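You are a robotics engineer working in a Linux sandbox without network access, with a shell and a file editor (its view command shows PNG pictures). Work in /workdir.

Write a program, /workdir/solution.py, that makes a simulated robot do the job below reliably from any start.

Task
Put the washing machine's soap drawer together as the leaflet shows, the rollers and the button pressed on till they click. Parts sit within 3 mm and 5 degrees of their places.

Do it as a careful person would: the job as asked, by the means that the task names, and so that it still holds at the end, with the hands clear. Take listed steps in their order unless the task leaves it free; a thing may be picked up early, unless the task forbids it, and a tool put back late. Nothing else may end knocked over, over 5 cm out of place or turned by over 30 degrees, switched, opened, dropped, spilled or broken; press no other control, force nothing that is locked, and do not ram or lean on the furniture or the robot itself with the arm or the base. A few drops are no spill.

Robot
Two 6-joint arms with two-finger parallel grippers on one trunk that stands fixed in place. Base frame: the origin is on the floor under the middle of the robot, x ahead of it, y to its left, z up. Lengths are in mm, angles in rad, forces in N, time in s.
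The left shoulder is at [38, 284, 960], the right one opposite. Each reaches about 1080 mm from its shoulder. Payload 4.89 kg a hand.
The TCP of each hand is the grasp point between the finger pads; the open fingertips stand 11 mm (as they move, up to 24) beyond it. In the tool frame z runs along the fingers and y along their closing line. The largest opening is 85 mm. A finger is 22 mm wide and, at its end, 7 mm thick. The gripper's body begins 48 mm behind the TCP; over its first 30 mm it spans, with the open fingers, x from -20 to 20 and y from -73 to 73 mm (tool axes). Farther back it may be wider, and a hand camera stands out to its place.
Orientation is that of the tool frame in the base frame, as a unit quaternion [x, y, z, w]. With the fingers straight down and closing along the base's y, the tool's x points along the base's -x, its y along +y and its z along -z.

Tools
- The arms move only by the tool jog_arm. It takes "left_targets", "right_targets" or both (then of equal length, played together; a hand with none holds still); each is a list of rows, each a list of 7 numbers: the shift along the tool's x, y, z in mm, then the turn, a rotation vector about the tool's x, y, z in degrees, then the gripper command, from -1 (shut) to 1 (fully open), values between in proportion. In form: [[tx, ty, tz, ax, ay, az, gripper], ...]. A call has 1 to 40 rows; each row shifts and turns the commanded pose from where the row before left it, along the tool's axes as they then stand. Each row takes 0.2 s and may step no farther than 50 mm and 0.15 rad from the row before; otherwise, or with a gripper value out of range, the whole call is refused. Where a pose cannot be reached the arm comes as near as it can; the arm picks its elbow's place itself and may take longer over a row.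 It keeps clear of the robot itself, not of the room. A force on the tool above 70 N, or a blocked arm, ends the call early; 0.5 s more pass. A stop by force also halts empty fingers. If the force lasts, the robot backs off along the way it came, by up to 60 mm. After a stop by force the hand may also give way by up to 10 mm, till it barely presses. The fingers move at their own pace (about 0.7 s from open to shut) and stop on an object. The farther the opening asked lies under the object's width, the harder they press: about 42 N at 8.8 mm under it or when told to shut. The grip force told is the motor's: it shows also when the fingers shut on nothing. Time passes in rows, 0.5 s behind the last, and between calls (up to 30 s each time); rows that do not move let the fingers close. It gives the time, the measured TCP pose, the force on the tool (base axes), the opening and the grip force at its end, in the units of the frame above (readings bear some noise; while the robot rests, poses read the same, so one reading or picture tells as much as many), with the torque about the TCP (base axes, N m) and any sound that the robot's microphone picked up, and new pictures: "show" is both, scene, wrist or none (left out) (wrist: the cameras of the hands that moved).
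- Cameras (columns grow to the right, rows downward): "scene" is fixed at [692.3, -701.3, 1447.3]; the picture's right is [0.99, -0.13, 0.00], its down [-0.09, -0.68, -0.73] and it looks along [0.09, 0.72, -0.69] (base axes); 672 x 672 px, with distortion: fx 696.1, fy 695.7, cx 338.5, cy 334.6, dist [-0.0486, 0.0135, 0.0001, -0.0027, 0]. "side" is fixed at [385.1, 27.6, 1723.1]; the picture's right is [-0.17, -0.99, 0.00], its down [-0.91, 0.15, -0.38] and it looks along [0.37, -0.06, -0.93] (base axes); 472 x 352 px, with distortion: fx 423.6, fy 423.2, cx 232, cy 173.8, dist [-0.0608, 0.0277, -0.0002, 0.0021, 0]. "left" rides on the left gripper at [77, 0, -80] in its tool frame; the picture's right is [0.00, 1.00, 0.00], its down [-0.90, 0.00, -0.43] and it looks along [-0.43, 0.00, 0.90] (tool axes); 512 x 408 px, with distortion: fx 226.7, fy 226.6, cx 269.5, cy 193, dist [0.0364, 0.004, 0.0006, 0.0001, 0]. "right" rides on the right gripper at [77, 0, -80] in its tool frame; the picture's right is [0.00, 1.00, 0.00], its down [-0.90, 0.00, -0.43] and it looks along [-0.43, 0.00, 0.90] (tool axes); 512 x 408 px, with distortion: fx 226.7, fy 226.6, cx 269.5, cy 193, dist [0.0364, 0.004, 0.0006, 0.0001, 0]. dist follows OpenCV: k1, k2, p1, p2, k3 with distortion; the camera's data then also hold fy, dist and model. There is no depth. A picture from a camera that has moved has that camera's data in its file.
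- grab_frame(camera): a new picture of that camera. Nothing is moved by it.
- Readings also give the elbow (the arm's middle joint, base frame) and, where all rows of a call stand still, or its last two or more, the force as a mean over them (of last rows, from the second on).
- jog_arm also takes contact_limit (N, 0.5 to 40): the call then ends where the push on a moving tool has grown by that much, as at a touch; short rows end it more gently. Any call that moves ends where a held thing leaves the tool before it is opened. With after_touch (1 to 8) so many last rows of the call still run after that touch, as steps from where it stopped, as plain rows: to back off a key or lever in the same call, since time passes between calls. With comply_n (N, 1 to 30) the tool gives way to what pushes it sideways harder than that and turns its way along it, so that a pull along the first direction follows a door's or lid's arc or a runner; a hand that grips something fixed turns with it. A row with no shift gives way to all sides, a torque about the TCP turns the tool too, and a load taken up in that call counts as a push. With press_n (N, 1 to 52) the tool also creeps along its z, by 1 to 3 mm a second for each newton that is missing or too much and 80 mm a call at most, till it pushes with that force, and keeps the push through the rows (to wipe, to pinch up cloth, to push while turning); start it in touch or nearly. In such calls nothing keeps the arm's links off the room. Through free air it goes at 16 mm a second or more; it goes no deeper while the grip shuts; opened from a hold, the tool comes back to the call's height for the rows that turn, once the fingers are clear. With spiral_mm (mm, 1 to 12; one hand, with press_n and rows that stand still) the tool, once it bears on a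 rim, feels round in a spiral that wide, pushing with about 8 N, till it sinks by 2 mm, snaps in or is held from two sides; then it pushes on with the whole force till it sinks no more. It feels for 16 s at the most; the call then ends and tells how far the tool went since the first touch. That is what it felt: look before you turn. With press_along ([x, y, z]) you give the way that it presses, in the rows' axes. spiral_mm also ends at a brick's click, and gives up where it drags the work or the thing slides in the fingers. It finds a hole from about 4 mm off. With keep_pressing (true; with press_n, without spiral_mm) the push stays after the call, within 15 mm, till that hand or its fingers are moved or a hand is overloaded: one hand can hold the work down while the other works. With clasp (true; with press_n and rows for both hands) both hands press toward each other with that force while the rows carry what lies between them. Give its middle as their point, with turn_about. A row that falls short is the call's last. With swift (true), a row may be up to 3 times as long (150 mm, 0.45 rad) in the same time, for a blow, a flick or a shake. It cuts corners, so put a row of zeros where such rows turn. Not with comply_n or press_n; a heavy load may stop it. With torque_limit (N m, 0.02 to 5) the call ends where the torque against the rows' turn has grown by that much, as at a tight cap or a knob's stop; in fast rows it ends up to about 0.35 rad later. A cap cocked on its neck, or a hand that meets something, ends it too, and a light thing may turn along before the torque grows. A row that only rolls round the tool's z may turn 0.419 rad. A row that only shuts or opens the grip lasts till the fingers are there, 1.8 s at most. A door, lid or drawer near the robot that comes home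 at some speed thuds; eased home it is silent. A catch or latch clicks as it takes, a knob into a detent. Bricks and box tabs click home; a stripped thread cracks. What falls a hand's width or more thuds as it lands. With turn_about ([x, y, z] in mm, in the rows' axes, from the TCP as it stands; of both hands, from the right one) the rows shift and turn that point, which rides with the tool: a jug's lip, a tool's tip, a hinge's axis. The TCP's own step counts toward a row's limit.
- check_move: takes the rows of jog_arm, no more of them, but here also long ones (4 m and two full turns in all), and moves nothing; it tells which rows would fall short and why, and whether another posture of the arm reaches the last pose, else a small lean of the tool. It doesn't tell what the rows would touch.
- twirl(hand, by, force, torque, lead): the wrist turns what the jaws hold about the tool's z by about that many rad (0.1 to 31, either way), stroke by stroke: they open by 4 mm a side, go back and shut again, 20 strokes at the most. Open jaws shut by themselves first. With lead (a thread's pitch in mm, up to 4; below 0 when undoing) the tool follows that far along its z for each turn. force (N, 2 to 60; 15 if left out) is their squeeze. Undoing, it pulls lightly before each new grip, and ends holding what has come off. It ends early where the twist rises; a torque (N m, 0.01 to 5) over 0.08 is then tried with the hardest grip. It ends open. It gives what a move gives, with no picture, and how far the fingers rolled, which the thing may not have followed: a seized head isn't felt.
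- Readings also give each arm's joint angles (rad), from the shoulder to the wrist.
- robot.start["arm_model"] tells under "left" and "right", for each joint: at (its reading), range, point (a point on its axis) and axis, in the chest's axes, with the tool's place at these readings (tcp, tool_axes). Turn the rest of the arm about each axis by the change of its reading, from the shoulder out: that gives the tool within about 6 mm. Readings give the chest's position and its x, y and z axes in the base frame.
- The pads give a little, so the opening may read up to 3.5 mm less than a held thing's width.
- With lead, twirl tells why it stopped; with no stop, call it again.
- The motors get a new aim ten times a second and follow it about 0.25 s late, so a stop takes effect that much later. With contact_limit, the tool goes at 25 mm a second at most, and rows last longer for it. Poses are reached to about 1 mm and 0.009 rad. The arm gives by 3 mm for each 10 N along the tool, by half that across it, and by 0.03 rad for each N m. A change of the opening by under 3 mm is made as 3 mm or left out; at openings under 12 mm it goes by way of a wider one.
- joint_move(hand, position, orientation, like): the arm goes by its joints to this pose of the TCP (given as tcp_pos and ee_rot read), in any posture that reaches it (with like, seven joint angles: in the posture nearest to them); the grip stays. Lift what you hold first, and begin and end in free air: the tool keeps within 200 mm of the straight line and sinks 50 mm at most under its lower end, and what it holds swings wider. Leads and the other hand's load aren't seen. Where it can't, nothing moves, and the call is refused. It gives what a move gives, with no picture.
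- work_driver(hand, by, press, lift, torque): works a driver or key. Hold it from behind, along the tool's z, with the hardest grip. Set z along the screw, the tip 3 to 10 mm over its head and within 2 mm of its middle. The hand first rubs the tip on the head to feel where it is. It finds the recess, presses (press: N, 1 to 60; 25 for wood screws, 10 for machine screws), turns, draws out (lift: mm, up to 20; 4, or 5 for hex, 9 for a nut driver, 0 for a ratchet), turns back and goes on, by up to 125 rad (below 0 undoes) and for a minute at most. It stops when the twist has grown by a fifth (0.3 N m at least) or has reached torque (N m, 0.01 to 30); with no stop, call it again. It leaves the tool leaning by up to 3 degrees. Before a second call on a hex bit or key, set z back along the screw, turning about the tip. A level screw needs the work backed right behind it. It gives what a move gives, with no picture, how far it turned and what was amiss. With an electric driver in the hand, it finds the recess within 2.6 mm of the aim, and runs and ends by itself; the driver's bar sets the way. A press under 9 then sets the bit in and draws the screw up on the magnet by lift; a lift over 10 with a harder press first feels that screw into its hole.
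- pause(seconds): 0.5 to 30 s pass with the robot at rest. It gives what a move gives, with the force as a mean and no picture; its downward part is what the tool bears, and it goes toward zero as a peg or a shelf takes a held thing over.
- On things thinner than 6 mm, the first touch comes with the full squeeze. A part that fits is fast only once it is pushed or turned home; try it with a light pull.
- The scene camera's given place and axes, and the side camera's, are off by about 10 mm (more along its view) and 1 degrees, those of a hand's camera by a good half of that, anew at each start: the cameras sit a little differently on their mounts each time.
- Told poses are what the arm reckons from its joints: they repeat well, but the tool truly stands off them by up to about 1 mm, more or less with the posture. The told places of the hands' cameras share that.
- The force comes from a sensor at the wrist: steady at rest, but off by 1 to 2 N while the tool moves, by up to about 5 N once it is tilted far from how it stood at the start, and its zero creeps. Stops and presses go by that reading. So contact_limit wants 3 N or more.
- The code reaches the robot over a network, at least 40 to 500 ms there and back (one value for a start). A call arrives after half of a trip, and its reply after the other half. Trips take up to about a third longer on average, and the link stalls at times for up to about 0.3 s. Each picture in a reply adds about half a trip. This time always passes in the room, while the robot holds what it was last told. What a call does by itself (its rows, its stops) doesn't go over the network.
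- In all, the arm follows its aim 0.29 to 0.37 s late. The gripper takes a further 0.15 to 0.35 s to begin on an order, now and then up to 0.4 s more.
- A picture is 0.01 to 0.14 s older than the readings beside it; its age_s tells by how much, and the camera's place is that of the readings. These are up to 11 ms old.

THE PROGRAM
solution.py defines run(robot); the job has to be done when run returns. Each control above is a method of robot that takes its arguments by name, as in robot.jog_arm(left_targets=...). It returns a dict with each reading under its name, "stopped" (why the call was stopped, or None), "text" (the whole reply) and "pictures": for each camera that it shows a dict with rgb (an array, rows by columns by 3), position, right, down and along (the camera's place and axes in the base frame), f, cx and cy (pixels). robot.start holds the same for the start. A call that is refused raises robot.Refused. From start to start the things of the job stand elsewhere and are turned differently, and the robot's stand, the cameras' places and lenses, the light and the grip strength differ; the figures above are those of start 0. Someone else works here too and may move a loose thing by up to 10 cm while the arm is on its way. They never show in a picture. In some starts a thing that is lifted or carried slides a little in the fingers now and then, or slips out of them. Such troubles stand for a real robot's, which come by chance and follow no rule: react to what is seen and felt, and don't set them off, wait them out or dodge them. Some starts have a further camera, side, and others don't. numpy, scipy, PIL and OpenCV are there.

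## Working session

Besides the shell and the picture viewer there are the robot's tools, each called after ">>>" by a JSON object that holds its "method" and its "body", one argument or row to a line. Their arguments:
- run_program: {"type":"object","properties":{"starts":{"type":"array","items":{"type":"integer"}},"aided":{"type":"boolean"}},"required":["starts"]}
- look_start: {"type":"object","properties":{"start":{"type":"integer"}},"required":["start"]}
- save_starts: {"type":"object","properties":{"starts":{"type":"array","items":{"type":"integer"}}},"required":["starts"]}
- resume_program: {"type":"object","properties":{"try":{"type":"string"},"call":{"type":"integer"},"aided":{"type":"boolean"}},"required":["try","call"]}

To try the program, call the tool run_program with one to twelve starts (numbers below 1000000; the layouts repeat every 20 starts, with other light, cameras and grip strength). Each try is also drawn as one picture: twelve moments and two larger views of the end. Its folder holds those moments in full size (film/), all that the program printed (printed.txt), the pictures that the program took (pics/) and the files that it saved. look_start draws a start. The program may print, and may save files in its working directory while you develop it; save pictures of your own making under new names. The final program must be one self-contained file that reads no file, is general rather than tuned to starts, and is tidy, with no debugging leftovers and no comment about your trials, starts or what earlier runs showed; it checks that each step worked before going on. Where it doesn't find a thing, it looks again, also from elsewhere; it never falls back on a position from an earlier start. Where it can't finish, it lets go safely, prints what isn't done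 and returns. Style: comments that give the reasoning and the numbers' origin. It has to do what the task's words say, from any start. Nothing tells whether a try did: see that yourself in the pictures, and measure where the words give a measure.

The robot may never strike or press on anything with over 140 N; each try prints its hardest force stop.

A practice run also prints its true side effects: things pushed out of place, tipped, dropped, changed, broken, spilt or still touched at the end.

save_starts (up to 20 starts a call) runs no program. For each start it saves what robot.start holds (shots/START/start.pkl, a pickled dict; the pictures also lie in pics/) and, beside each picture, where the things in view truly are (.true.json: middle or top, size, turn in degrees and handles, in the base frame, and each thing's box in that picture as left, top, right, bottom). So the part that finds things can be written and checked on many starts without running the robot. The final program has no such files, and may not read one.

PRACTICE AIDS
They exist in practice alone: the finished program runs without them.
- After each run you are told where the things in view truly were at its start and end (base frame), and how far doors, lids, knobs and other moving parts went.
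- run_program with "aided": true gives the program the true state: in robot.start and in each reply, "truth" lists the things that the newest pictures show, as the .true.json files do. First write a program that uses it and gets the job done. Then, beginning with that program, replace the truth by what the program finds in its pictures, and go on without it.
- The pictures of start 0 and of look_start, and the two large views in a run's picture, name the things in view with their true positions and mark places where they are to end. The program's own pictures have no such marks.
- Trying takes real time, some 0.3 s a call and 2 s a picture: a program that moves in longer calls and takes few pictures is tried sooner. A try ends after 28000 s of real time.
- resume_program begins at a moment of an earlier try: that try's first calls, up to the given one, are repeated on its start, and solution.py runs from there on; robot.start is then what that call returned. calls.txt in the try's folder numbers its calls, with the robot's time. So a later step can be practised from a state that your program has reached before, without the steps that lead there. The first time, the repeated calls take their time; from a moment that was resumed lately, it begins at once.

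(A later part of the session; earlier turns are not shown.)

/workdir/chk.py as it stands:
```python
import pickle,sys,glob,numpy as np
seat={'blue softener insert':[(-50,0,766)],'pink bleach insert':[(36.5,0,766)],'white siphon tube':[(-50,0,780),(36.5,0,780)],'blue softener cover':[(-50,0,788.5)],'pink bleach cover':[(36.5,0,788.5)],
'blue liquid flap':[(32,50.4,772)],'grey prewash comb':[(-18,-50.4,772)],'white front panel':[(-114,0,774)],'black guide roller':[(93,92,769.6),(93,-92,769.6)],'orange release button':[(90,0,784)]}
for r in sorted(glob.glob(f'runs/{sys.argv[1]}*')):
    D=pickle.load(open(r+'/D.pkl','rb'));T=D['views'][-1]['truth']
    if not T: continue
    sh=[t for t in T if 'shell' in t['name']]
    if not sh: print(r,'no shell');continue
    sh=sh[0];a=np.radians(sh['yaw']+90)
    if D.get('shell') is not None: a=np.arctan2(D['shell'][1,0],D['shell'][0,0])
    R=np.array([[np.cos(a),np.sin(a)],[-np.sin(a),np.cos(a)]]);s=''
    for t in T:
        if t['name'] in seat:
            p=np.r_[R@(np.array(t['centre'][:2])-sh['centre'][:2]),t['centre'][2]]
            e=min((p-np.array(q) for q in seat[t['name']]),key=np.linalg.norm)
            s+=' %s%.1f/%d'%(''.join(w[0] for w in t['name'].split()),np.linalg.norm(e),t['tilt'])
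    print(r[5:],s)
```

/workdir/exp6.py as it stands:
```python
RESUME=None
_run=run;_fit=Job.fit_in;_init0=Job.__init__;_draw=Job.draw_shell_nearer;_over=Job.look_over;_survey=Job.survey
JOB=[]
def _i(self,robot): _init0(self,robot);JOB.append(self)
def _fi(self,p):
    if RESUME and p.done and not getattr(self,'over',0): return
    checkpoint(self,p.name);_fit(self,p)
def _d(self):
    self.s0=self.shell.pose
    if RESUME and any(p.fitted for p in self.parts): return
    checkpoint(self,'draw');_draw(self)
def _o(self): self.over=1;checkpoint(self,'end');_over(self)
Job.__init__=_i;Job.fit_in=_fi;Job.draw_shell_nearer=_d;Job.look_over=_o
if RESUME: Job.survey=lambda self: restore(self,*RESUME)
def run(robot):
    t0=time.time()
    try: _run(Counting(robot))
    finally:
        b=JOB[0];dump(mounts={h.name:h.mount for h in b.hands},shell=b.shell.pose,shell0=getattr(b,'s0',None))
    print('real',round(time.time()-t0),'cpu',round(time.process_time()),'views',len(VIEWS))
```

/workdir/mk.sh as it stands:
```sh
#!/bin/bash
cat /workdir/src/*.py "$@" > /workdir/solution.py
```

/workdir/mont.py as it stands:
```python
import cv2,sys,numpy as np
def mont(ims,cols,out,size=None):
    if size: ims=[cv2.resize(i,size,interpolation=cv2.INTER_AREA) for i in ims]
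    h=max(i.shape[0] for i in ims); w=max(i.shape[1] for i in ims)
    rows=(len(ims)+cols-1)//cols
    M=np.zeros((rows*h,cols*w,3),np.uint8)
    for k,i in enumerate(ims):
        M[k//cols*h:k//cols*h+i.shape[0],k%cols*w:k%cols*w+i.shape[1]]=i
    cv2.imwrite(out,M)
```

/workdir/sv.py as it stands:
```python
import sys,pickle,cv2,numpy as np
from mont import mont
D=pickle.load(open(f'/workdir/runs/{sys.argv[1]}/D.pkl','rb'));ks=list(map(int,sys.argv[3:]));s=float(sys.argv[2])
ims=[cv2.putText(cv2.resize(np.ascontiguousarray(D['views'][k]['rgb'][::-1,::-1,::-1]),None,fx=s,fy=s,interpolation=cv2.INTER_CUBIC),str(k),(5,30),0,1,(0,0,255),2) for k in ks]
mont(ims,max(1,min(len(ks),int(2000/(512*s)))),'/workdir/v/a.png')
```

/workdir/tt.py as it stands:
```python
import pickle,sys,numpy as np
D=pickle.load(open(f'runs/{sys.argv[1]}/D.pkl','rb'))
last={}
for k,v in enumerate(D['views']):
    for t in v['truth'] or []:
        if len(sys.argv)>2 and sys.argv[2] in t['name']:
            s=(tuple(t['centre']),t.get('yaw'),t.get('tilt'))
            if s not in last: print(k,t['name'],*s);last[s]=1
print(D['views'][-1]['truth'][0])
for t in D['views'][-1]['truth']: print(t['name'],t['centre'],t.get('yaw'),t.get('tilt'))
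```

```bash
cd /workdir && ./mk.sh dbg.py exp6.py && python3 -c "import solution" && rm -f log.txt
```

```text
(no output)
```

>>> {"method": "run_program", "body": {
  "starts": [2000,2101,2202,2303,2404,2505,2606,2707,2808,2910,3014,3115],
  "aided": true
}}

```text
start 2000: the program ran to its end; ended at 811 s after 332 calls; force stops 0; side effects: none; picture: runs/020_start2000/film.png
truly, at the start (base frame, mm): soap drawer shell middle [810.0, -39.0, 765.0], turned -89.0 degrees; blue softener insert middle [814.0, 146.0, 766.0], turned -95.0 degrees; white siphon tube middle [656.0, 160.0, 774.0], turned -95.0 degrees; blue softener cover middle [726.0, 154.0, 750.0], turned -95.0 degrees; pink bleach insert middle [872.0, 338.0, 762.0], turned 92.0 degrees; white siphon tube middle [664.0, 250.0, 774.0], turned -95.0 degrees; pink bleach cover middle [734.0, 244.0, 750.0], turned -95.0 degrees; blue liquid flap middle [749.0, -330.0, 772.0], turned -91.0 degrees; grey prewash comb middle [750.0, -230.0, 772.0], turned -91.0 degrees; white front panel middle [818.0, -281.0, 778.0], turned -91.0 degrees; black guide roller middle [690.0, -220.0, 751.0], turned -91.0 degrees; black guide roller middle [689.0, -340.0, 751.0], turned -91.0 degrees; orange release button middle [689.0, -280.0, 752.0], turned -91.0 degrees; panel tray middle [749.0, -280.0, 749.0], turned -91.0 degrees; cup tray middle [744.0, 198.0, 746.0], turned -95.0 degrees
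truly, at the end (base frame, mm): soap drawer shell middle [810.0, -38.0, 765.0], turned -89.0 degrees; blue softener insert middle [760.0, -40.0, 766.0], turned -89.0 degrees; white siphon tube middle [846.0, -37.0, 780.0], turned -123.0 degrees; blue softener cover middle [760.0, -39.0, 788.0], turned -89.0 degrees; pink bleach insert middle [846.0, -37.0, 766.0], turned 91.0 degrees; white siphon tube middle [761.0, -40.0, 780.0], turned -121.0 degrees; pink bleach cover middle [846.0, -37.0, 789.0], turned -89.0 degrees; blue liquid flap middle [841.0, 14.0, 772.0], turned -89.0 degrees; grey prewash comb middle [793.0, -89.0, 772.0], turned -89.0 degrees; white front panel middle [695.0, -40.0, 774.0], turned -89.0 degrees; black guide roller middle [900.0, 56.0, 770.0], turned -150.0 degrees; black guide roller middle [905.0, -127.0, 770.0], turned 179.0 degrees; orange release button middle [900.0, -36.0, 784.0], turned -80.0 degrees; panel tray middle [749.0, -280.0, 749.0], turned -91.0 degrees; cup tray middle [744.0, 198.0, 746.0], turned -95.0 degrees
The soap drawer is put together.
real 1465 cpu 112 views 121

start 2101: the program ran to its end; ended at 798 s after 359 calls; force stops 0; side effects: none; picture: runs/020_start2101/film.png
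truly, at the start (base frame, mm): soap drawer shell middle [695.0, 21.0, 765.0], turned -179.0 degrees; blue softener insert middle [824.0, 215.0, 766.0], turned -90.0 degrees; white siphon tube middle [666.0, 215.0, 774.0], turned -90.0 degrees; blue softener cover middle [736.0, 215.0, 750.0], turned -90.0 degrees; pink bleach insert middle [686.0, 407.0, 762.0], turned 83.0 degrees; white siphon tube middle [666.0, 305.0, 774.0], turned -90.0 degrees; pink bleach cover middle [795.0, 314.0, 750.0], turned 165.0 degrees; blue liquid flap middle [751.0, -281.0, 772.0], turned -94.0 degrees; grey prewash comb middle [758.0, -181.0, 772.0], turned -94.0 degrees; white front panel middle [823.0, -236.0, 778.0], turned -94.0 degrees; black guide roller middle [698.0, -167.0, 751.0], turned -94.0 degrees; black guide roller middle [691.0, -287.0, 751.0], turned -94.0 degrees; orange release button middle [694.0, -227.0, 752.0], turned -94.0 degrees; panel tray middle [754.0, -231.0, 749.0], turned -94.0 degrees; cup tray middle [750.0, 260.0, 746.0], turned -90.0 degrees
truly, at the end (base frame, mm): soap drawer shell middle [696.0, 20.0, 765.0], turned -178.0 degrees; blue softener insert middle [695.0, 69.0, 766.0], turned 2.0 degrees; white siphon tube middle [695.0, 70.0, 780.0], turned -87.0 degrees; blue softener cover middle [696.0, 69.0, 788.0], turned -178.0 degrees; pink bleach insert middle [698.0, -17.0, 766.0], turned 2.0 degrees; white siphon tube middle [698.0, -17.0, 780.0], turned -80.0 degrees; pink bleach cover middle [698.0, -17.0, 788.0], turned -178.0 degrees; blue liquid flap middle [748.0, -11.0, 772.0], turned 2.0 degrees; grey prewash comb middle [646.0, 37.0, 772.0], turned 2.0 degrees; white front panel middle [692.0, 134.0, 774.0], turned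 -178.0 degrees; black guide roller middle [607.0, -76.0, 770.0], turned -107.0 degrees; black guide roller middle [791.0, -70.0, 770.0], turned -92.0 degrees; orange release button middle [699.0, -70.0, 784.0], turned -3.0 degrees; cup tray middle [750.0, 260.0, 746.0], turned -90.0 degrees; panel tray middle [754.0, -231.0, 749.0], turned -94.0 degrees
pink cover: it is not where it was
The soap drawer is put together.
real 1502 cpu 102 views 130

start 2202: the program ran to its end; ended at 794 s after 353 calls; force stops 0; side effects: none; picture: runs/020_start2202/film.png
truly, at the start (base frame, mm): soap drawer shell middle [751.0, -30.0, 765.0], turned -89.0 degrees; blue softener insert middle [830.0, 151.0, 766.0], turned -92.0 degrees; white siphon tube middle [672.0, 157.0, 774.0], turned -92.0 degrees; blue softener cover middle [742.0, 154.0, 750.0], turned -92.0 degrees; pink bleach insert middle [725.0, 374.0, 762.0], turned -38.0 degrees; white siphon tube middle [676.0, 247.0, 774.0], turned -92.0 degrees; pink bleach cover middle [899.0, 317.0, 747.0], turned 51.0 degrees; blue liquid flap middle [722.0, -329.0, 772.0], turned -92.0 degrees; grey prewash comb middle [726.0, -229.0, 772.0], turned -92.0 degrees; white front panel middle [793.0, -282.0, 778.0], turned -92.0 degrees; black guide roller middle [667.0, -217.0, 751.0], turned -92.0 degrees; black guide roller middle [662.0, -337.0, 751.0], turned -92.0 degrees; orange release button middle [664.0, -277.0, 752.0], turned -92.0 degrees; panel tray middle [724.0, -279.0, 749.0], turned -92.0 degrees; cup tray middle [758.0, 199.0, 746.0], turned -92.0 degrees
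truly, at the end (base frame, mm): soap drawer shell middle [756.0, -30.0, 765.0], turned -89.0 degrees; blue softener insert middle [706.0, -32.0, 766.0], turned -89.0 degrees; white siphon tube middle [793.0, -30.0, 780.0], turned -125.0 degrees; blue softener cover middle [706.0, -31.0, 788.0], turned -89.0 degrees; pink bleach insert middle [792.0, -30.0, 766.0], turned -88.0 degrees; white siphon tube middle [707.0, -32.0, 780.0], turned -119.0 degrees; pink bleach cover middle [793.0, -29.0, 788.0], turned -89.0 degrees; blue liquid flap middle [787.0, 22.0, 772.0], turned -89.0 degrees; grey prewash comb middle [740.0, -81.0, 772.0], turned -89.0 degrees; white front panel middle [642.0, -33.0, 774.0], turned -89.0 degrees; black guide roller middle [846.0, 64.0, 770.0], turned -148.0 degrees; black guide roller middle [851.0, -120.0, 770.0], turned -12.0 degrees; orange release button middle [846.0, -28.0, 784.0], turned -91.0 degrees; panel tray middle [724.0, -279.0, 749.0], turned -92.0 degrees; cup tray middle [758.0, 199.0, 746.0], turned -92.0 degrees
The soap drawer is put together.
real 1443 cpu 102 views 125

start 2303: the program ran to its end; ended at 851 s after 334 calls; force stops 0; side effects: none; picture: runs/020_start2303/film.png
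truly, at the start (base frame, mm): soap drawer shell middle [797.0, 29.0, 765.0], turned -88.0 degrees; blue softener insert middle [824.0, 215.0, 766.0], turned -90.0 degrees; white siphon tube middle [666.0, 215.0, 774.0], turned -90.0 degrees; blue softener cover middle [736.0, 215.0, 750.0], turned -90.0 degrees; pink bleach insert middle [768.0, 295.0, 766.0], turned 170.0 degrees; white siphon tube middle [666.0, 305.0, 774.0], turned -90.0 degrees; pink bleach cover middle [768.0, 423.0, 747.0], turned -65.0 degrees; blue liquid flap middle [780.0, -281.0, 772.0], turned -79.0 degrees; grey prewash comb middle [761.0, -182.0, 772.0], turned -79.0 degrees; white front panel middle [838.0, -219.0, 778.0], turned -79.0 degrees; black guide roller middle [700.0, -184.0, 751.0], turned -79.0 degrees; black guide roller middle [723.0, -302.0, 751.0], turned -79.0 degrees; orange release button middle [711.0, -243.0, 752.0], turned -79.0 degrees; cup tray middle [750.0, 260.0, 746.0], turned -90.0 degrees; panel tray middle [770.0, -231.0, 749.0], turned -79.0 degrees
truly, at the end (base frame, mm): soap drawer shell middle [800.0, 29.0, 765.0], turned -88.0 degrees; blue softener insert middle [751.0, 26.0, 766.0], turned -88.0 degrees; white siphon tube middle [751.0, 26.0, 780.0], turned -95.0 degrees; blue softener cover middle [752.0, 26.0, 788.0], turned -89.0 degrees; pink bleach insert middle [837.0, 31.0, 766.0], turned 92.0 degrees; white siphon tube middle [838.0, 31.0, 780.0], turned -105.0 degrees; pink bleach cover middle [837.0, 31.0, 788.0], turned -88.0 degrees; blue liquid flap middle [831.0, 81.0, 772.0], turned -88.0 degrees; grey prewash comb middle [784.0, -22.0, 772.0], turned -88.0 degrees; white front panel middle [686.0, 24.0, 774.0], turned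 -88.0 degrees; black guide roller middle [890.0, 125.0, 770.0], turned -136.0 degrees; black guide roller middle [897.0, -59.0, 770.0], turned 14.0 degrees; orange release button middle [890.0, 33.0, 784.0], turned -47.0 degrees; cup tray middle [750.0, 260.0, 746.0], turned -90.0 degrees; panel tray middle [770.0, -231.0, 749.0], turned -79.0 degrees
blue insert: it is not where it was
The soap drawer is put together.
real 1557 cpu 117 views 126

start 2404: the program ran to its end; ended at 748 s after 354 calls; force stops 0; side effects: none; picture: runs/020_start2404/film.png
truly, at the start (base frame, mm): soap drawer shell middle [749.0, 64.0, 765.0], turned 80.0 degrees; blue softener insert middle [874.0, 265.0, 766.0], turned -90.0 degrees; white siphon tube middle [716.0, 265.0, 774.0], turned -90.0 degrees; blue softener cover middle [786.0, 265.0, 750.0], turned -90.0 degrees; pink bleach insert middle [789.0, 463.0, 762.0], turned 123.0 degrees; white siphon tube middle [716.0, 355.0, 774.0], turned -90.0 degrees; pink bleach cover middle [786.0, 355.0, 750.0], turned -90.0 degrees; blue liquid flap middle [800.0, -230.0, 772.0], turned -90.0 degrees; grey prewash comb middle [800.0, -130.0, 772.0], turned -90.0 degrees; white front panel middle [869.0, -180.0, 778.0], turned -90.0 degrees; black guide roller middle [740.0, -120.0, 751.0], turned -90.0 degrees; black guide roller middle [740.0, -240.0, 751.0], turned -90.0 degrees; orange release button middle [740.0, -180.0, 752.0], turned -90.0 degrees; cup tray middle [800.0, 310.0, 746.0], turned -90.0 degrees; panel tray middle [800.0, -180.0, 749.0], turned -90.0 degrees
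truly, at the end (base frame, mm): soap drawer shell middle [752.0, 65.0, 765.0], turned 80.0 degrees; blue softener insert middle [802.0, 56.0, 766.0], turned -100.0 degrees; white siphon tube middle [802.0, 56.0, 780.0], turned -99.0 degrees; blue softener cover middle [802.0, 56.0, 788.0], turned -100.0 degrees; pink bleach insert middle [717.0, 71.0, 766.0], turned 80.0 degrees; white siphon tube middle [718.0, 71.0, 780.0], turned -118.0 degrees; pink bleach cover middle [718.0, 71.0, 789.0], turned -100.0 degrees; blue liquid flap middle [712.0, 22.0, 772.0], turned -100.0 degrees; grey prewash comb middle [779.0, 113.0, 772.0], turned -100.0 degrees; white front panel middle [864.0, 46.0, 774.0], turned 80.0 degrees; black guide roller middle [645.0, -9.0, 770.0], turned -24.0 degrees; black guide roller middle [676.0, 172.0, 770.0], turned -9.0 degrees; orange release button middle [664.0, 81.0, 784.0], turned -112.0 degrees; cup tray middle [800.0, 310.0, 746.0], turned -90.0 degrees
The soap drawer is put together.
real 1417 cpu 102 views 122

start 2505: the program ran to its end; ended at 636 s after 322 calls; force stops 0; side effects: none; picture: runs/020_start2505/film.png
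truly, at the start (base frame, mm): soap drawer shell middle [770.0, -84.0, 765.0], turned -97.0 degrees; blue softener insert middle [837.0, 112.0, 766.0], turned -87.0 degrees; white siphon tube middle [679.0, 104.0, 774.0], turned -87.0 degrees; blue softener cover middle [749.0, 108.0, 750.0], turned -87.0 degrees; pink bleach insert middle [848.0, 332.0, 762.0], turned 108.0 degrees; white siphon tube middle [675.0, 194.0, 774.0], turned -87.0 degrees; pink bleach cover middle [740.0, 303.0, 747.0], turned -34.0 degrees; blue liquid flap middle [714.0, -385.0, 772.0], turned -96.0 degrees; grey prewash comb middle [725.0, -286.0, 772.0], turned -96.0 degrees; white front panel middle [788.0, -342.0, 778.0], turned -96.0 degrees; black guide roller middle [666.0, -269.0, 751.0], turned -96.0 degrees; black guide roller middle [654.0, -389.0, 751.0], turned -96.0 degrees; orange release button middle [660.0, -329.0, 752.0], turned -96.0 degrees; cup tray middle [761.0, 153.0, 746.0], turned -87.0 degrees; panel tray middle [719.0, -335.0, 749.0], turned -96.0 degrees
truly, at the end (base frame, mm): soap drawer shell middle [772.0, -84.0, 765.0], turned -96.0 degrees; blue softener insert middle [723.0, -80.0, 766.0], turned -96.0 degrees; white siphon tube middle [809.0, -89.0, 780.0], turned -106.0 degrees; blue softener cover middle [723.0, -80.0, 789.0], turned -97.0 degrees; pink bleach insert middle [809.0, -89.0, 766.0], turned 84.0 degrees; white siphon tube middle [723.0, -80.0, 780.0], turned -106.0 degrees; pink bleach cover middle [809.0, -90.0, 788.0], turned -96.0 degrees; blue liquid flap middle [810.0, -37.0, 772.0], turned -97.0 degrees; grey prewash comb middle [749.0, -133.0, 772.0], turned -96.0 degrees; white front panel middle [659.0, -72.0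, 774.0], turned -96.0 degrees; black guide roller middle [875.0, -3.0, 770.0], turned -11.0 degrees; black guide roller middle [854.0, -186.0, 770.0], turned 0.0 degrees; orange release button middle [862.0, -95.0, 784.0], turned -104.0 degrees; panel tray middle [719.0, -335.0, 749.0], turned -96.0 degrees
The soap drawer is put together.
real 1260 cpu 105 views 118

start 2606: the program ran to its end; ended at 711 s after 337 calls; force stops 0; side effects: none; picture: runs/020_start2606/film.png
truly, at the start (base frame, mm): soap drawer shell middle [767.0, 37.0, 765.0], turned -89.0 degrees; blue softener insert middle [824.0, 215.0, 766.0], turned -90.0 degrees; white siphon tube middle [666.0, 215.0, 774.0], turned -90.0 degrees; blue softener cover middle [736.0, 215.0, 750.0], turned -90.0 degrees; pink bleach insert middle [747.0, 417.0, 762.0], turned 156.0 degrees; white siphon tube middle [666.0, 305.0, 774.0], turned -90.0 degrees; pink bleach cover middle [736.0, 305.0, 750.0], turned -90.0 degrees; blue liquid flap middle [777.0, -275.0, 772.0], turned -85.0 degrees; grey prewash comb middle [768.0, -176.0, 772.0], turned -85.0 degrees; white front panel middle [841.0, -220.0, 778.0], turned -85.0 degrees; black guide roller middle [707.0, -171.0, 751.0], turned -85.0 degrees; black guide roller middle [718.0, -291.0, 751.0], turned -85.0 degrees; orange release button middle [713.0, -231.0, 752.0], turned -85.0 degrees; panel tray middle [772.0, -226.0, 749.0], turned -85.0 degrees; cup tray middle [750.0, 260.0, 746.0], turned -90.0 degrees
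truly, at the end (base frame, mm): soap drawer shell middle [769.0, 36.0, 765.0], turned -89.0 degrees; blue softener insert middle [719.0, 35.0, 766.0], turned -89.0 degrees; white siphon tube middle [720.0, 35.0, 780.0], turned -93.0 degrees; blue softener cover middle [720.0, 35.0, 788.0], turned -89.0 degrees; pink bleach insert middle [805.0, 37.0, 766.0], turned 91.0 degrees; white siphon tube middle [806.0, 36.0, 780.0], turned -103.0 degrees; pink bleach cover middle [805.0, 37.0, 788.0], turned -89.0 degrees; blue liquid flap middle [799.0, 88.0, 772.0], turned -89.0 degrees; grey prewash comb middle [752.0, -14.0, 772.0], turned -89.0 degrees; white front panel middle [655.0, 34.0, 774.0], turned -89.0 degrees; black guide roller middle [860.0, 130.0, 770.0], turned -97.0 degrees; black guide roller middle [864.0, -54.0, 770.0], turned 4.0 degrees; orange release button middle [859.0, 38.0, 784.0], turned -40.0 degrees; cup tray middle [750.0, 260.0, 746.0], turned -90.0 degrees; panel tray middle [772.0, -226.0, 749.0], turned -85.0 degrees
left roller: it is not where it was
The soap drawer is put together.
real 1329 cpu 124 views 126

start 2707: the program ran to its end; ended at 845 s after 395 calls; force stops 0; side effects: none; picture: runs/020_start2707/film.png
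truly, at the start (base frame, mm): soap drawer shell middle [693.0, 26.0, 765.0], turned -94.0 degrees; blue softener insert middle [824.0, 215.0, 766.0], turned -90.0 degrees; white siphon tube middle [666.0, 215.0, 774.0], turned -90.0 degrees; blue softener cover middle [736.0, 215.0, 750.0], turned -90.0 degrees; pink bleach insert middle [755.0, 409.0, 762.0], turned 138.0 degrees; white siphon tube middle [666.0, 305.0, 774.0], turned -90.0 degrees; pink bleach cover middle [716.0, 312.0, 750.0], turned -3.0 degrees; blue liquid flap middle [738.0, -285.0, 772.0], turned -92.0 degrees; grey prewash comb middle [741.0, -185.0, 772.0], turned -92.0 degrees; white front panel middle [808.0, -237.0, 778.0], turned -92.0 degrees; black guide roller middle [682.0, -173.0, 751.0], turned -92.0 degrees; black guide roller middle [678.0, -293.0, 751.0], turned -92.0 degrees; orange release button middle [680.0, -233.0, 752.0], turned -92.0 degrees; panel tray middle [740.0, -235.0, 749.0], turned -92.0 degrees; cup tray middle [750.0, 260.0, 746.0], turned -90.0 degrees
truly, at the end (base frame, mm): soap drawer shell middle [697.0, 25.0, 765.0], turned -94.0 degrees; blue softener insert middle [648.0, 28.0, 766.0], turned -94.0 degrees; white siphon tube middle [734.0, 22.0, 780.0], turned -111.0 degrees; blue softener cover middle [648.0, 28.0, 788.0], turned -94.0 degrees; pink bleach insert middle [733.0, 22.0, 766.0], turned 86.0 degrees; white siphon tube middle [648.0, 28.0, 780.0], turned -112.0 degrees; pink bleach cover middle [733.0, 22.0, 788.0], turned -94.0 degrees; blue liquid flap middle [732.0, 74.0, 772.0], turned -94.0 degrees; grey prewash comb middle [675.0, -24.0, 772.0], turned -94.0 degrees; white front panel middle [583.0, 32.0, 774.0], turned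 -94.0 degrees; black guide roller middle [796.0, 111.0, 770.0], turned 20.0 degrees; black guide roller middle [784.0, -72.0, 770.0], turned -4.0 degrees; orange release button middle [787.0, 20.0, 784.0], turned -103.0 degrees; cup tray middle [750.0, 260.0, 746.0], turned -90.0 degrees; panel tray middle [740.0, -235.0, 749.0], turned -92.0 degrees
comb: it is not where it was
The soap drawer is put together.
real 1588 cpu 128 views 142

start 2808: the program ran to its end; ended at 782 s after 345 calls; force stops 0; side effects: none; picture: runs/020_start2808/film.png
truly, at the start (base frame, mm): soap drawer shell middle [789.0, 69.0, 765.0], turned -89.0 degrees; blue softener insert middle [831.0, 270.0, 766.0], turned -87.0 degrees; white siphon tube middle [673.0, 261.0, 774.0], turned -87.0 degrees; blue softener cover middle [743.0, 265.0, 750.0], turned -87.0 degrees; pink bleach insert middle [843.0, 449.0, 762.0], turned 105.0 degrees; white siphon tube middle [668.0, 351.0, 774.0], turned -87.0 degrees; pink bleach cover middle [785.0, 342.0, 750.0], turned -150.0 degrees; blue liquid flap middle [750.0, -230.0, 772.0], turned -90.0 degrees; grey prewash comb middle [750.0, -130.0, 772.0], turned -90.0 degrees; white front panel middle [819.0, -180.0, 778.0], turned -90.0 degrees; black guide roller middle [690.0, -120.0, 751.0], turned -90.0 degrees; black guide roller middle [690.0, -240.0, 751.0], turned -90.0 degrees; orange release button middle [690.0, -180.0, 752.0], turned -90.0 degrees; cup tray middle [754.0, 311.0, 746.0], turned -87.0 degrees; panel tray middle [750.0, -180.0, 749.0], turned -90.0 degrees
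truly, at the end (base frame, mm): soap drawer shell middle [791.0, 69.0, 765.0], turned -89.0 degrees; blue softener insert middle [741.0, 68.0, 766.0], turned -89.0 degrees; white siphon tube middle [742.0, 68.0, 780.0], turned -101.0 degrees; blue softener cover middle [742.0, 68.0, 788.0], turned -89.0 degrees; pink bleach insert middle [827.0, 69.0, 766.0], turned 91.0 degrees; white siphon tube middle [828.0, 69.0, 780.0], turned -118.0 degrees; pink bleach cover middle [827.0, 69.0, 788.0], turned -89.0 degrees; blue liquid flap middle [821.0, 120.0, 772.0], turned -89.0 degrees; grey prewash comb middle [773.0, 19.0, 772.0], turned -89.0 degrees; white front panel middle [677.0, 68.0, 774.0], turned -89.0 degrees; black guide roller middle [882.0, 163.0, 770.0], turned -150.0 degrees; black guide roller middle [885.0, -21.0, 770.0], turned 1.0 degrees; orange release button middle [881.0, 71.0, 784.0], turned -75.0 degrees; cup tray middle [754.0, 311.0, 746.0], turned -87.0 degrees
The soap drawer is put together.
real 1431 cpu 109 views 119

start 2910: the program ran to its end; ended at 744 s after 334 calls; force stops 0; side effects: none; picture: runs/020_start2910/film.png
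truly, at the start (base frame, mm): soap drawer shell middle [756.0, -33.0, 765.0], turned 98.0 degrees; blue softener insert middle [874.0, 165.0, 766.0], turned -90.0 degrees; white siphon tube middle [716.0, 165.0, 774.0], turned -90.0 degrees; blue softener cover middle [786.0, 165.0, 750.0], turned -90.0 degrees; pink bleach insert middle [792.0, 371.0, 762.0], turned -143.0 degrees; white siphon tube middle [716.0, 255.0, 774.0], turned -90.0 degrees; pink bleach cover middle [824.0, 245.0, 750.0], turned -42.0 degrees; blue liquid flap middle [787.0, -331.0, 772.0], turned -91.0 degrees; grey prewash comb middle [788.0, -231.0, 772.0], turned -91.0 degrees; white front panel middle [856.0, -281.0, 778.0], turned -91.0 degrees; black guide roller middle [728.0, -220.0, 751.0], turned -91.0 degrees; black guide roller middle [727.0, -340.0, 751.0], turned -91.0 degrees; orange release button middle [727.0, -280.0, 752.0], turned -91.0 degrees; panel tray middle [787.0, -281.0, 749.0], turned -91.0 degrees; cup tray middle [800.0, 210.0, 746.0], turned -90.0 degrees
truly, at the end (base frame, mm): soap drawer shell middle [757.0, -29.0, 765.0], turned 97.0 degrees; blue softener insert middle [807.0, -23.0, 766.0], turned -83.0 degrees; white siphon tube middle [722.0, -34.0, 780.0], turned -105.0 degrees; blue softener cover middle [807.0, -23.0, 788.0], turned -82.0 degrees; pink bleach insert middle [722.0, -34.0, 766.0], turned 97.0 degrees; white siphon tube middle [807.0, -23.0, 780.0], turned -134.0 degrees; pink bleach cover middle [721.0, -34.0, 789.0], turned -83.0 degrees; blue liquid flap middle [732.0, -83.0, 772.0], turned -83.0 degrees; grey prewash comb middle [768.0, 24.0, 772.0], turned -83.0 degrees; white front panel middle [870.0, -14.0, 774.0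], turned 98.0 degrees; black guide roller middle [677.0, -132.0, 770.0], turned -175.0 degrees; black guide roller middle [653.0, 50.0, 770.0], turned -10.0 degrees; orange release button middle [668.0, -41.0, 784.0], turned -82.0 degrees; panel tray middle [787.0, -281.0, 749.0], turned -91.0 degrees
The soap drawer is put together.
real 1406 cpu 104 views 123

start 3014: the program ran to its end; ended at 746 s after 336 calls; force stops 0; side effects: none; picture: runs/020_start3014/film.png
truly, at the start (base frame, mm): soap drawer shell middle [799.0, 72.0, 765.0], turned -83.0 degrees; blue softener insert middle [874.0, 265.0, 766.0], turned -90.0 degrees; white siphon tube middle [716.0, 265.0, 774.0], turned -90.0 degrees; blue softener cover middle [786.0, 265.0, 750.0], turned -90.0 degrees; pink bleach insert middle [874.0, 355.0, 766.0], turned -90.0 degrees; white siphon tube middle [716.0, 355.0, 774.0], turned -90.0 degrees; pink bleach cover middle [774.0, 478.0, 747.0], turned -159.0 degrees; blue liquid flap middle [766.0, -229.0, 772.0], turned -94.0 degrees; grey prewash comb middle [773.0, -130.0, 772.0], turned -94.0 degrees; white front panel middle [838.0, -184.0, 778.0], turned -94.0 degrees; black guide roller middle [714.0, -116.0, 751.0], turned -94.0 degrees; black guide roller middle [706.0, -235.0, 751.0], turned -94.0 degrees; orange release button middle [710.0, -175.0, 752.0], turned -94.0 degrees; panel tray middle [770.0, -180.0, 749.0], turned -94.0 degrees
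truly, at the end (base frame, mm): soap drawer shell middle [759.0, 72.0, 765.0], turned -83.0 degrees; blue softener insert middle [710.0, 66.0, 766.0], turned -83.0 degrees; white siphon tube middle [711.0, 66.0, 780.0], turned -111.0 degrees; blue softener cover middle [711.0, 66.0, 788.0], turned -83.0 degrees; pink bleach insert middle [796.0, 76.0, 766.0], turned -83.0 degrees; white siphon tube middle [796.0, 76.0, 780.0], turned -112.0 degrees; pink bleach cover middle [796.0, 76.0, 788.0], turned 97.0 degrees; blue liquid flap middle [784.0, 126.0, 772.0], turned -83.0 degrees; grey prewash comb middle [746.0, 20.0, 772.0], turned -83.0 degrees; white front panel middle [645.0, 60.0, 774.0], turned -84.0 degrees; black guide roller middle [862.0, -8.0, 770.0], turned -71.0 degrees; black guide roller middle [841.0, 174.0, 770.0], turned -129.0 degrees; orange release button middle [848.0, 83.0, 784.0], turned -71.0 degrees; cup tray middle [800.0, 310.0, 746.0], turned -90.0 degrees
truly, parts that move: teal welcome box inner wall turns from 90 (shut) to 0 (open) degrees: -0 at the start, -0 to -0 on the way, -0 at the end
left roller: it is not where it was
The soap drawer is put together.
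real 1381 cpu 129 views 128

start 3115: the program ran to its end; ended at 521 s after 128 calls; force stops 0; side effects: none; picture: runs/020_start3115/film.png
truly, at the start (base frame, mm): soap drawer shell middle [806.0, 119.0, 765.0], turned -90.0 degrees; blue softener insert middle [824.0, 315.0, 766.0], turned -90.0 degrees; white siphon tube middle [666.0, 315.0, 774.0], turned -90.0 degrees; blue softener cover middle [736.0, 315.0, 750.0], turned -90.0 degrees; pink bleach insert middle [724.0, 395.0, 766.0], turned 71.0 degrees; white siphon tube middle [666.0, 405.0, 774.0], turned -90.0 degrees; pink bleach cover middle [883.0, 520.0, 747.0], turned -51.0 degrees; blue liquid flap middle [747.0, -173.0, 772.0], turned -87.0 degrees; grey prewash comb middle [743.0, -73.0, 772.0], turned -87.0 degrees; white front panel middle [813.0, -120.0, 778.0], turned -87.0 degrees; black guide roller middle [682.0, -66.0, 751.0], turned -87.0 degrees; black guide roller middle [688.0, -186.0, 751.0], turned -87.0 degrees; orange release button middle [685.0, -126.0, 752.0], turned -87.0 degrees; panel tray middle [745.0, -123.0, 749.0], turned -87.0 degrees; cup tray middle [750.0, 360.0, 746.0], turned -90.0 degrees
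truly, at the end (base frame, mm): soap drawer shell middle [766.0, 119.0, 765.0], turned -90.0 degrees; blue softener insert middle [824.0, 315.0, 766.0], turned -90.0 degrees; white siphon tube middle [666.0, 315.0, 774.0], turned -90.0 degrees; blue softener cover middle [736.0, 315.0, 750.0], turned -90.0 degrees; pink bleach insert middle [804.0, 114.0, 788.0], turned 90.0 degrees; white siphon tube middle [666.0, 405.0, 774.0], turned -90.0 degrees; pink bleach cover middle [883.0, 520.0, 747.0], turned -51.0 degrees; blue liquid flap middle [747.0, -173.0, 772.0], turned -87.0 degrees; grey prewash comb middle [743.0, -73.0, 772.0], turned -87.0 degrees; white front panel middle [813.0, -120.0, 778.0], turned -87.0 degrees; black guide roller middle [682.0, -66.0, 751.0], turned -87.0 degrees; black guide roller middle [688.0, -186.0, 751.0], turned -87.0 degrees; orange release button middle [685.0, -126.0, 752.0], turned -87.0 degrees; cup tray middle [750.0, 360.0, 746.0], turned -90.0 degrees
pink insert: the left hand did not get there: stopped in row 8 (left hand): the held thing left the tool; the commanded pose is now the measured one
pink insert: it was not found
pink insert: it was not found
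pink insert: it is not where it was
pink insert: it is not where it was
pink insert: it was not found
pink insert: it is not where it was
Stopped: gave up on the pink insert.
Not done: pink insert, blue insert, tube in the pink insert, tube in the blue insert, pink cover, blue cover, comb, flap, left roller, right roller, button, panel.
real 1120 cpu 349 views 97
```

```bash
cd /workdir; python3 chk.py 020; sed -n '/===== pink insert/,$p' runs/020_start3115/log.txt | cut -c1-260 | grep -v "find [^p]\|find panel\|find pink cover" | head -70; python3 tt.py 020_start3115 "pink bleach insert" | head; grep -n "" runs/020_start3115/calls.txt | sed -n 36,60p | cut -c1-250
```

```text
020_start2000  bsi0.9/0 wst0.5/0 bsc0.5/0 pbi0.5/0 wst1.3/0 pbc0.7/0 blf0.9/0 gpc0.3/0 wfp1.2/1 bgr1.0/0 bgr1.0/0 orb0.0/0
020_start2101  bsi1.2/0 wst0.6/0 bsc2.0/0 pbi1.0/0 wst1.0/0 pbc1.1/0 blf0.9/0 gpc1.2/0 wfp0.3/1 bgr0.4/0 bgr0.4/0 orb0.1/0
020_start2202  bsi0.8/0 wst1.0/0 bsc0.5/0 pbi1.0/0 wst1.3/0 pbc0.7/0 blf0.9/0 gpc0.8/0 wfp0.3/0 bgr0.9/0 bgr0.5/0 orb0.1/0
020_start2303  bsi1.5/0 wst1.5/0 bsc2.3/0 pbi0.9/0 wst1.7/0 pbc1.0/0 blf1.0/0 gpc0.2/0 wfp0.9/1 bgr0.9/0 bgr1.0/0 orb0.7/0
020_start2404  bsi0.8/0 wst0.8/0 bsc1.0/0 pbi1.0/0 wst2.0/0 pbc2.0/0 blf1.1/0 gpc1.6/0 wfp0.8/0 bgr0.8/0 bgr0.6/0 orb0.8/0
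020_start2505  bsi1.7/0 wst1.2/0 bsc1.8/0 pbi1.2/0 wst1.7/0 pbc2.1/0 blf0.8/0 gpc1.0/0 wfp0.7/1 bgr0.5/0 bgr0.5/0 orb1.1/0
020_start2606  bsi0.0/0 wst1.0/0 bsc1.1/0 pbi0.6/0 wst0.9/0 pbc0.7/0 blf1.3/0 gpc0.8/0 wfp0.4/0 bgr0.4/0 bgr0.4/0 orb0.1/0
020_start2707  bsi0.9/0 wst0.8/0 bsc1.1/0 pbi0.7/0 wst0.9/0 pbc0.9/0 blf0.9/0 gpc0.7/0 wfp0.6/1 bgr0.5/0 bgr1.0/0 orb0.9/0
020_start2808  bsi0.4/0 wst1.1/0 bsc1.2/0 pbi0.7/0 wst0.7/0 pbc0.8/0 blf1.4/0 gpc0.8/0 wfp0.3/0 bgr1.4/0 bgr1.0/0 orb1.0/0
020_start2910  bsi0.6/0 wst1.2/0 bsc0.8/0 pbi1.2/0 wst0.6/0 pbc0.6/0 blf0.3/0 gpc0.8/0 wfp0.3/1 bgr0.6/0 bgr0.5/0 orb0.5/0
020_start3014  bsi0.7/0 wst1.7/0 bsc1.8/0 pbi0.8/0 wst0.8/0 pbc0.9/0 blf1.1/0 gpc0.9/0 wfp1.3/1 bgr0.9/0 bgr0.4/0 orb0.8/0
020_start3115  bsi224.0/0 wst202.6/0 bsc201.0/0 pbi22.7/49 wst290.7/0 pbc410.9/0 blf346.3/0 gpc141.6/0 wfp287.7/0 bgr201.5/0 bgr274.5/0 orb300.9/0
[30] ===== pink insert left 1.32 <-0.0 0.0 55.8 yaw 0.0 lean [ 0. -0.]> None
[31] confirm 0.98 0.98 240 <723.99 394.51 743.62 yaw 161.16 rv [0.02 0.01]>
[32] confirm 0.99 0.99 328 <724.10 394.48 743.35 yaw 161.16 rv [ 0.01 -0.01]>
[32] gripped 44.00 [-0.4   0.26  0.33] [ 0.37 -0.09 -0.32  0.08 -0.22  0.2 ]
[33] held 0.95 [-0.12  0.5  -0.34  0.15 -0.29  0.  ] 44.00
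[33] seat 0.24 0
[33] stopped stopped in row 8 (left hand): the held thing left the tool; the commanded pose is now the measured one <801.3 118.1 881.1 yaw 0.2 lean [0.5 0.1]> 34.40 ()
[33] TROUBLE pink insert the left hand did not get there: stopped in row 8 (left hand): the held thing left the tool; the commanded pose is now the measured one
[36] look for pink insert ((0.41 0.43 0.94 1232 <797.29 124.52 771.18 yaw 9.48 rv [17.96  9.45]>) (0.41 0.43 0.94 1232 <797.27 124.40 772.36 yaw 9.58 rv [17.9   9.54]>))
[46] find pink insert ((0.33 0.34 0.54 1058 <882.84 515.02 740.37 yaw 45.49 rv [0. 0.]>) (0.30 0.32 0.92 1666 <801.48 120.43 769.59 yaw 0.34 rv [10.01  0.07]>))
[46] TROUBLE pink insert it was not found
[56] find pink insert ((0.30 0.32 0.96 1575 <799.15 121.83 758.35 yaw 9.02 rv [16.61  9.15]>) (0.30 0.31 0.93 1736 <799.93 123.50 764.78 yaw 8.14 rv [17.99  6.19]>))
[56] TROUBLE pink insert it was not found
[66] find pink insert ((0.41 0.42 0.54 1309 <879.62 521.05 732.90 yaw 42.24 rv [-0.85 10.87]>) (0.30 0.33 0.87 1655 <802.11 118.18 768.72 yaw -3.82 rv [-8.5  -4.75]>))
[66] ===== pink insert left 1.99 <-0.0 0.0 55.8 yaw 0.0 lean [ 0. -0.]> None
[67] confirm 0.45 0.45 328 <881.77 522.31 729.81 yaw 40.42 rv [-1.71 14.74]>
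[68] confirm 0.28 0.28 328 <882.01 523.17 726.23 yaw 39.08 rv [-1.36 14.78]>
[68] TROUBLE pink insert it is not where it was
[71] look for pink insert ((0.94 0.94 0.69 54 <801.32 120.15 773.49 yaw 1.63 rv [0.01 0.  ]>) (0.92 0.92 0.69 75 <798.84 121.21 773.72 yaw -3.83 rv [0.95 3.81]>))
[71] ===== pink insert left 1.27 <-0.0 0.0 55.8 yaw 0.0 lean [ 0. -0.]> None
[72] confirm 0.28 0.31 236 <799.10 119.39 776.85 yaw 0.62 rv [0.01 0.01]>
[72] TROUBLE pink insert it is not where it was
[75] look for pink insert ((0.35 0.39 0.98 1170 <798.87 124.36 770.00 yaw 2.68 rv [12.26  3.84]>) (0.35 0.39 0.98 1168 <798.88 124.40 769.79 yaw 2.74 rv [12.32  3.7 ]>))
[85] find pink insert ((0.34 0.35 0.53 1089 <882.83 513.22 740.86 yaw 49.54 rv [0. 0.]>) (0.30 0.33 0.95 1460 <800.57 127.27 759.74 yaw 5.03 rv [26.16  5.6 ]>))
[85] TROUBLE pink insert it was not found
[95] find pink insert ((0.37 0.37 0.56 1429 <885.53 522.48 739.91 yaw 40.58 rv [0.01 0.01]>) (0.31 0.33 0.92 1657 <800.65 120.21 765.78 yaw 5.85 rv [9.96 1.03]>))
[95] ===== pink insert left 1.30 <-0.0 0.0 55.8 yaw 0.0 lean [ 0. -0.]> None
[96] confirm 0.32 0.39 192 <884.87 521.34 741.93 yaw 39.94 rv [ 3.66 -4.97]>
[96] TROUBLE pink insert it is not where it was
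0 pink bleach insert (724.0, 395.0, 766.0) 71.0 0
33 pink bleach insert (724.0, 395.0, 850.0) 71.0 0
34 pink bleach insert (804.0, 114.0, 788.0) 90.0 49
{'name': 'soap drawer shell', 'centre': [766.0, 119.0, 765.0], 'size': [204.0, 224.0, 50.0], 'yaw': -90.0, 'tilt': 0, 'foot_top_z': [740.0, 790.0]}
soap drawer shell [766.0, 119.0, 765.0] -90.0 0
blue softener insert [824.0, 315.0, 766.0] -90.0 0
white siphon tube [666.0, 315.0, 774.0] -90.0 0
blue softener cover [736.0, 315.0, 750.0] -90.0 0
pink bleach insert [804.0, 114.0, 788.0] 90.0 49
white siphon tube [666.0, 405.0, 774.0] -90.0 0
36:36 135.3 s jog_arm
37:37 136.6 s jog_arm
38:38 137.7 s jog_arm
39:39 140.2 s jog_arm
40:40 142.9 s jog_arm
41:41 145.7 s jog_arm
42:42 155.1 s jog_arm
43:43 157.5 s jog_arm
44:44 159.1 s jog_arm
45:45 160.9 s jog_arm
46:46 162.4 s jog_arm
47:47 163.9 s jog_arm
48:48 165.0 s jog_arm
49:49 166.3 s jog_arm
50:50 168.5 s jog_arm
51:51 169.4 s jog_arm
52:52 171.2 s jog_arm
53:53 172.4 s jog_arm
54:54 175.2 s jog_arm
55:55 177.9 s jog_arm
56:56 180.7 s jog_arm
57:57 190.9 s jog_arm
58:58 194.0 s jog_arm
59:59 195.7 s jog_arm
60:60 198.6 s jog_arm
```

```bash
cd /workdir && python3 sv.py 020_start3115 1.25 33 34 35 36 72 73
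```

```text
(no output)
```

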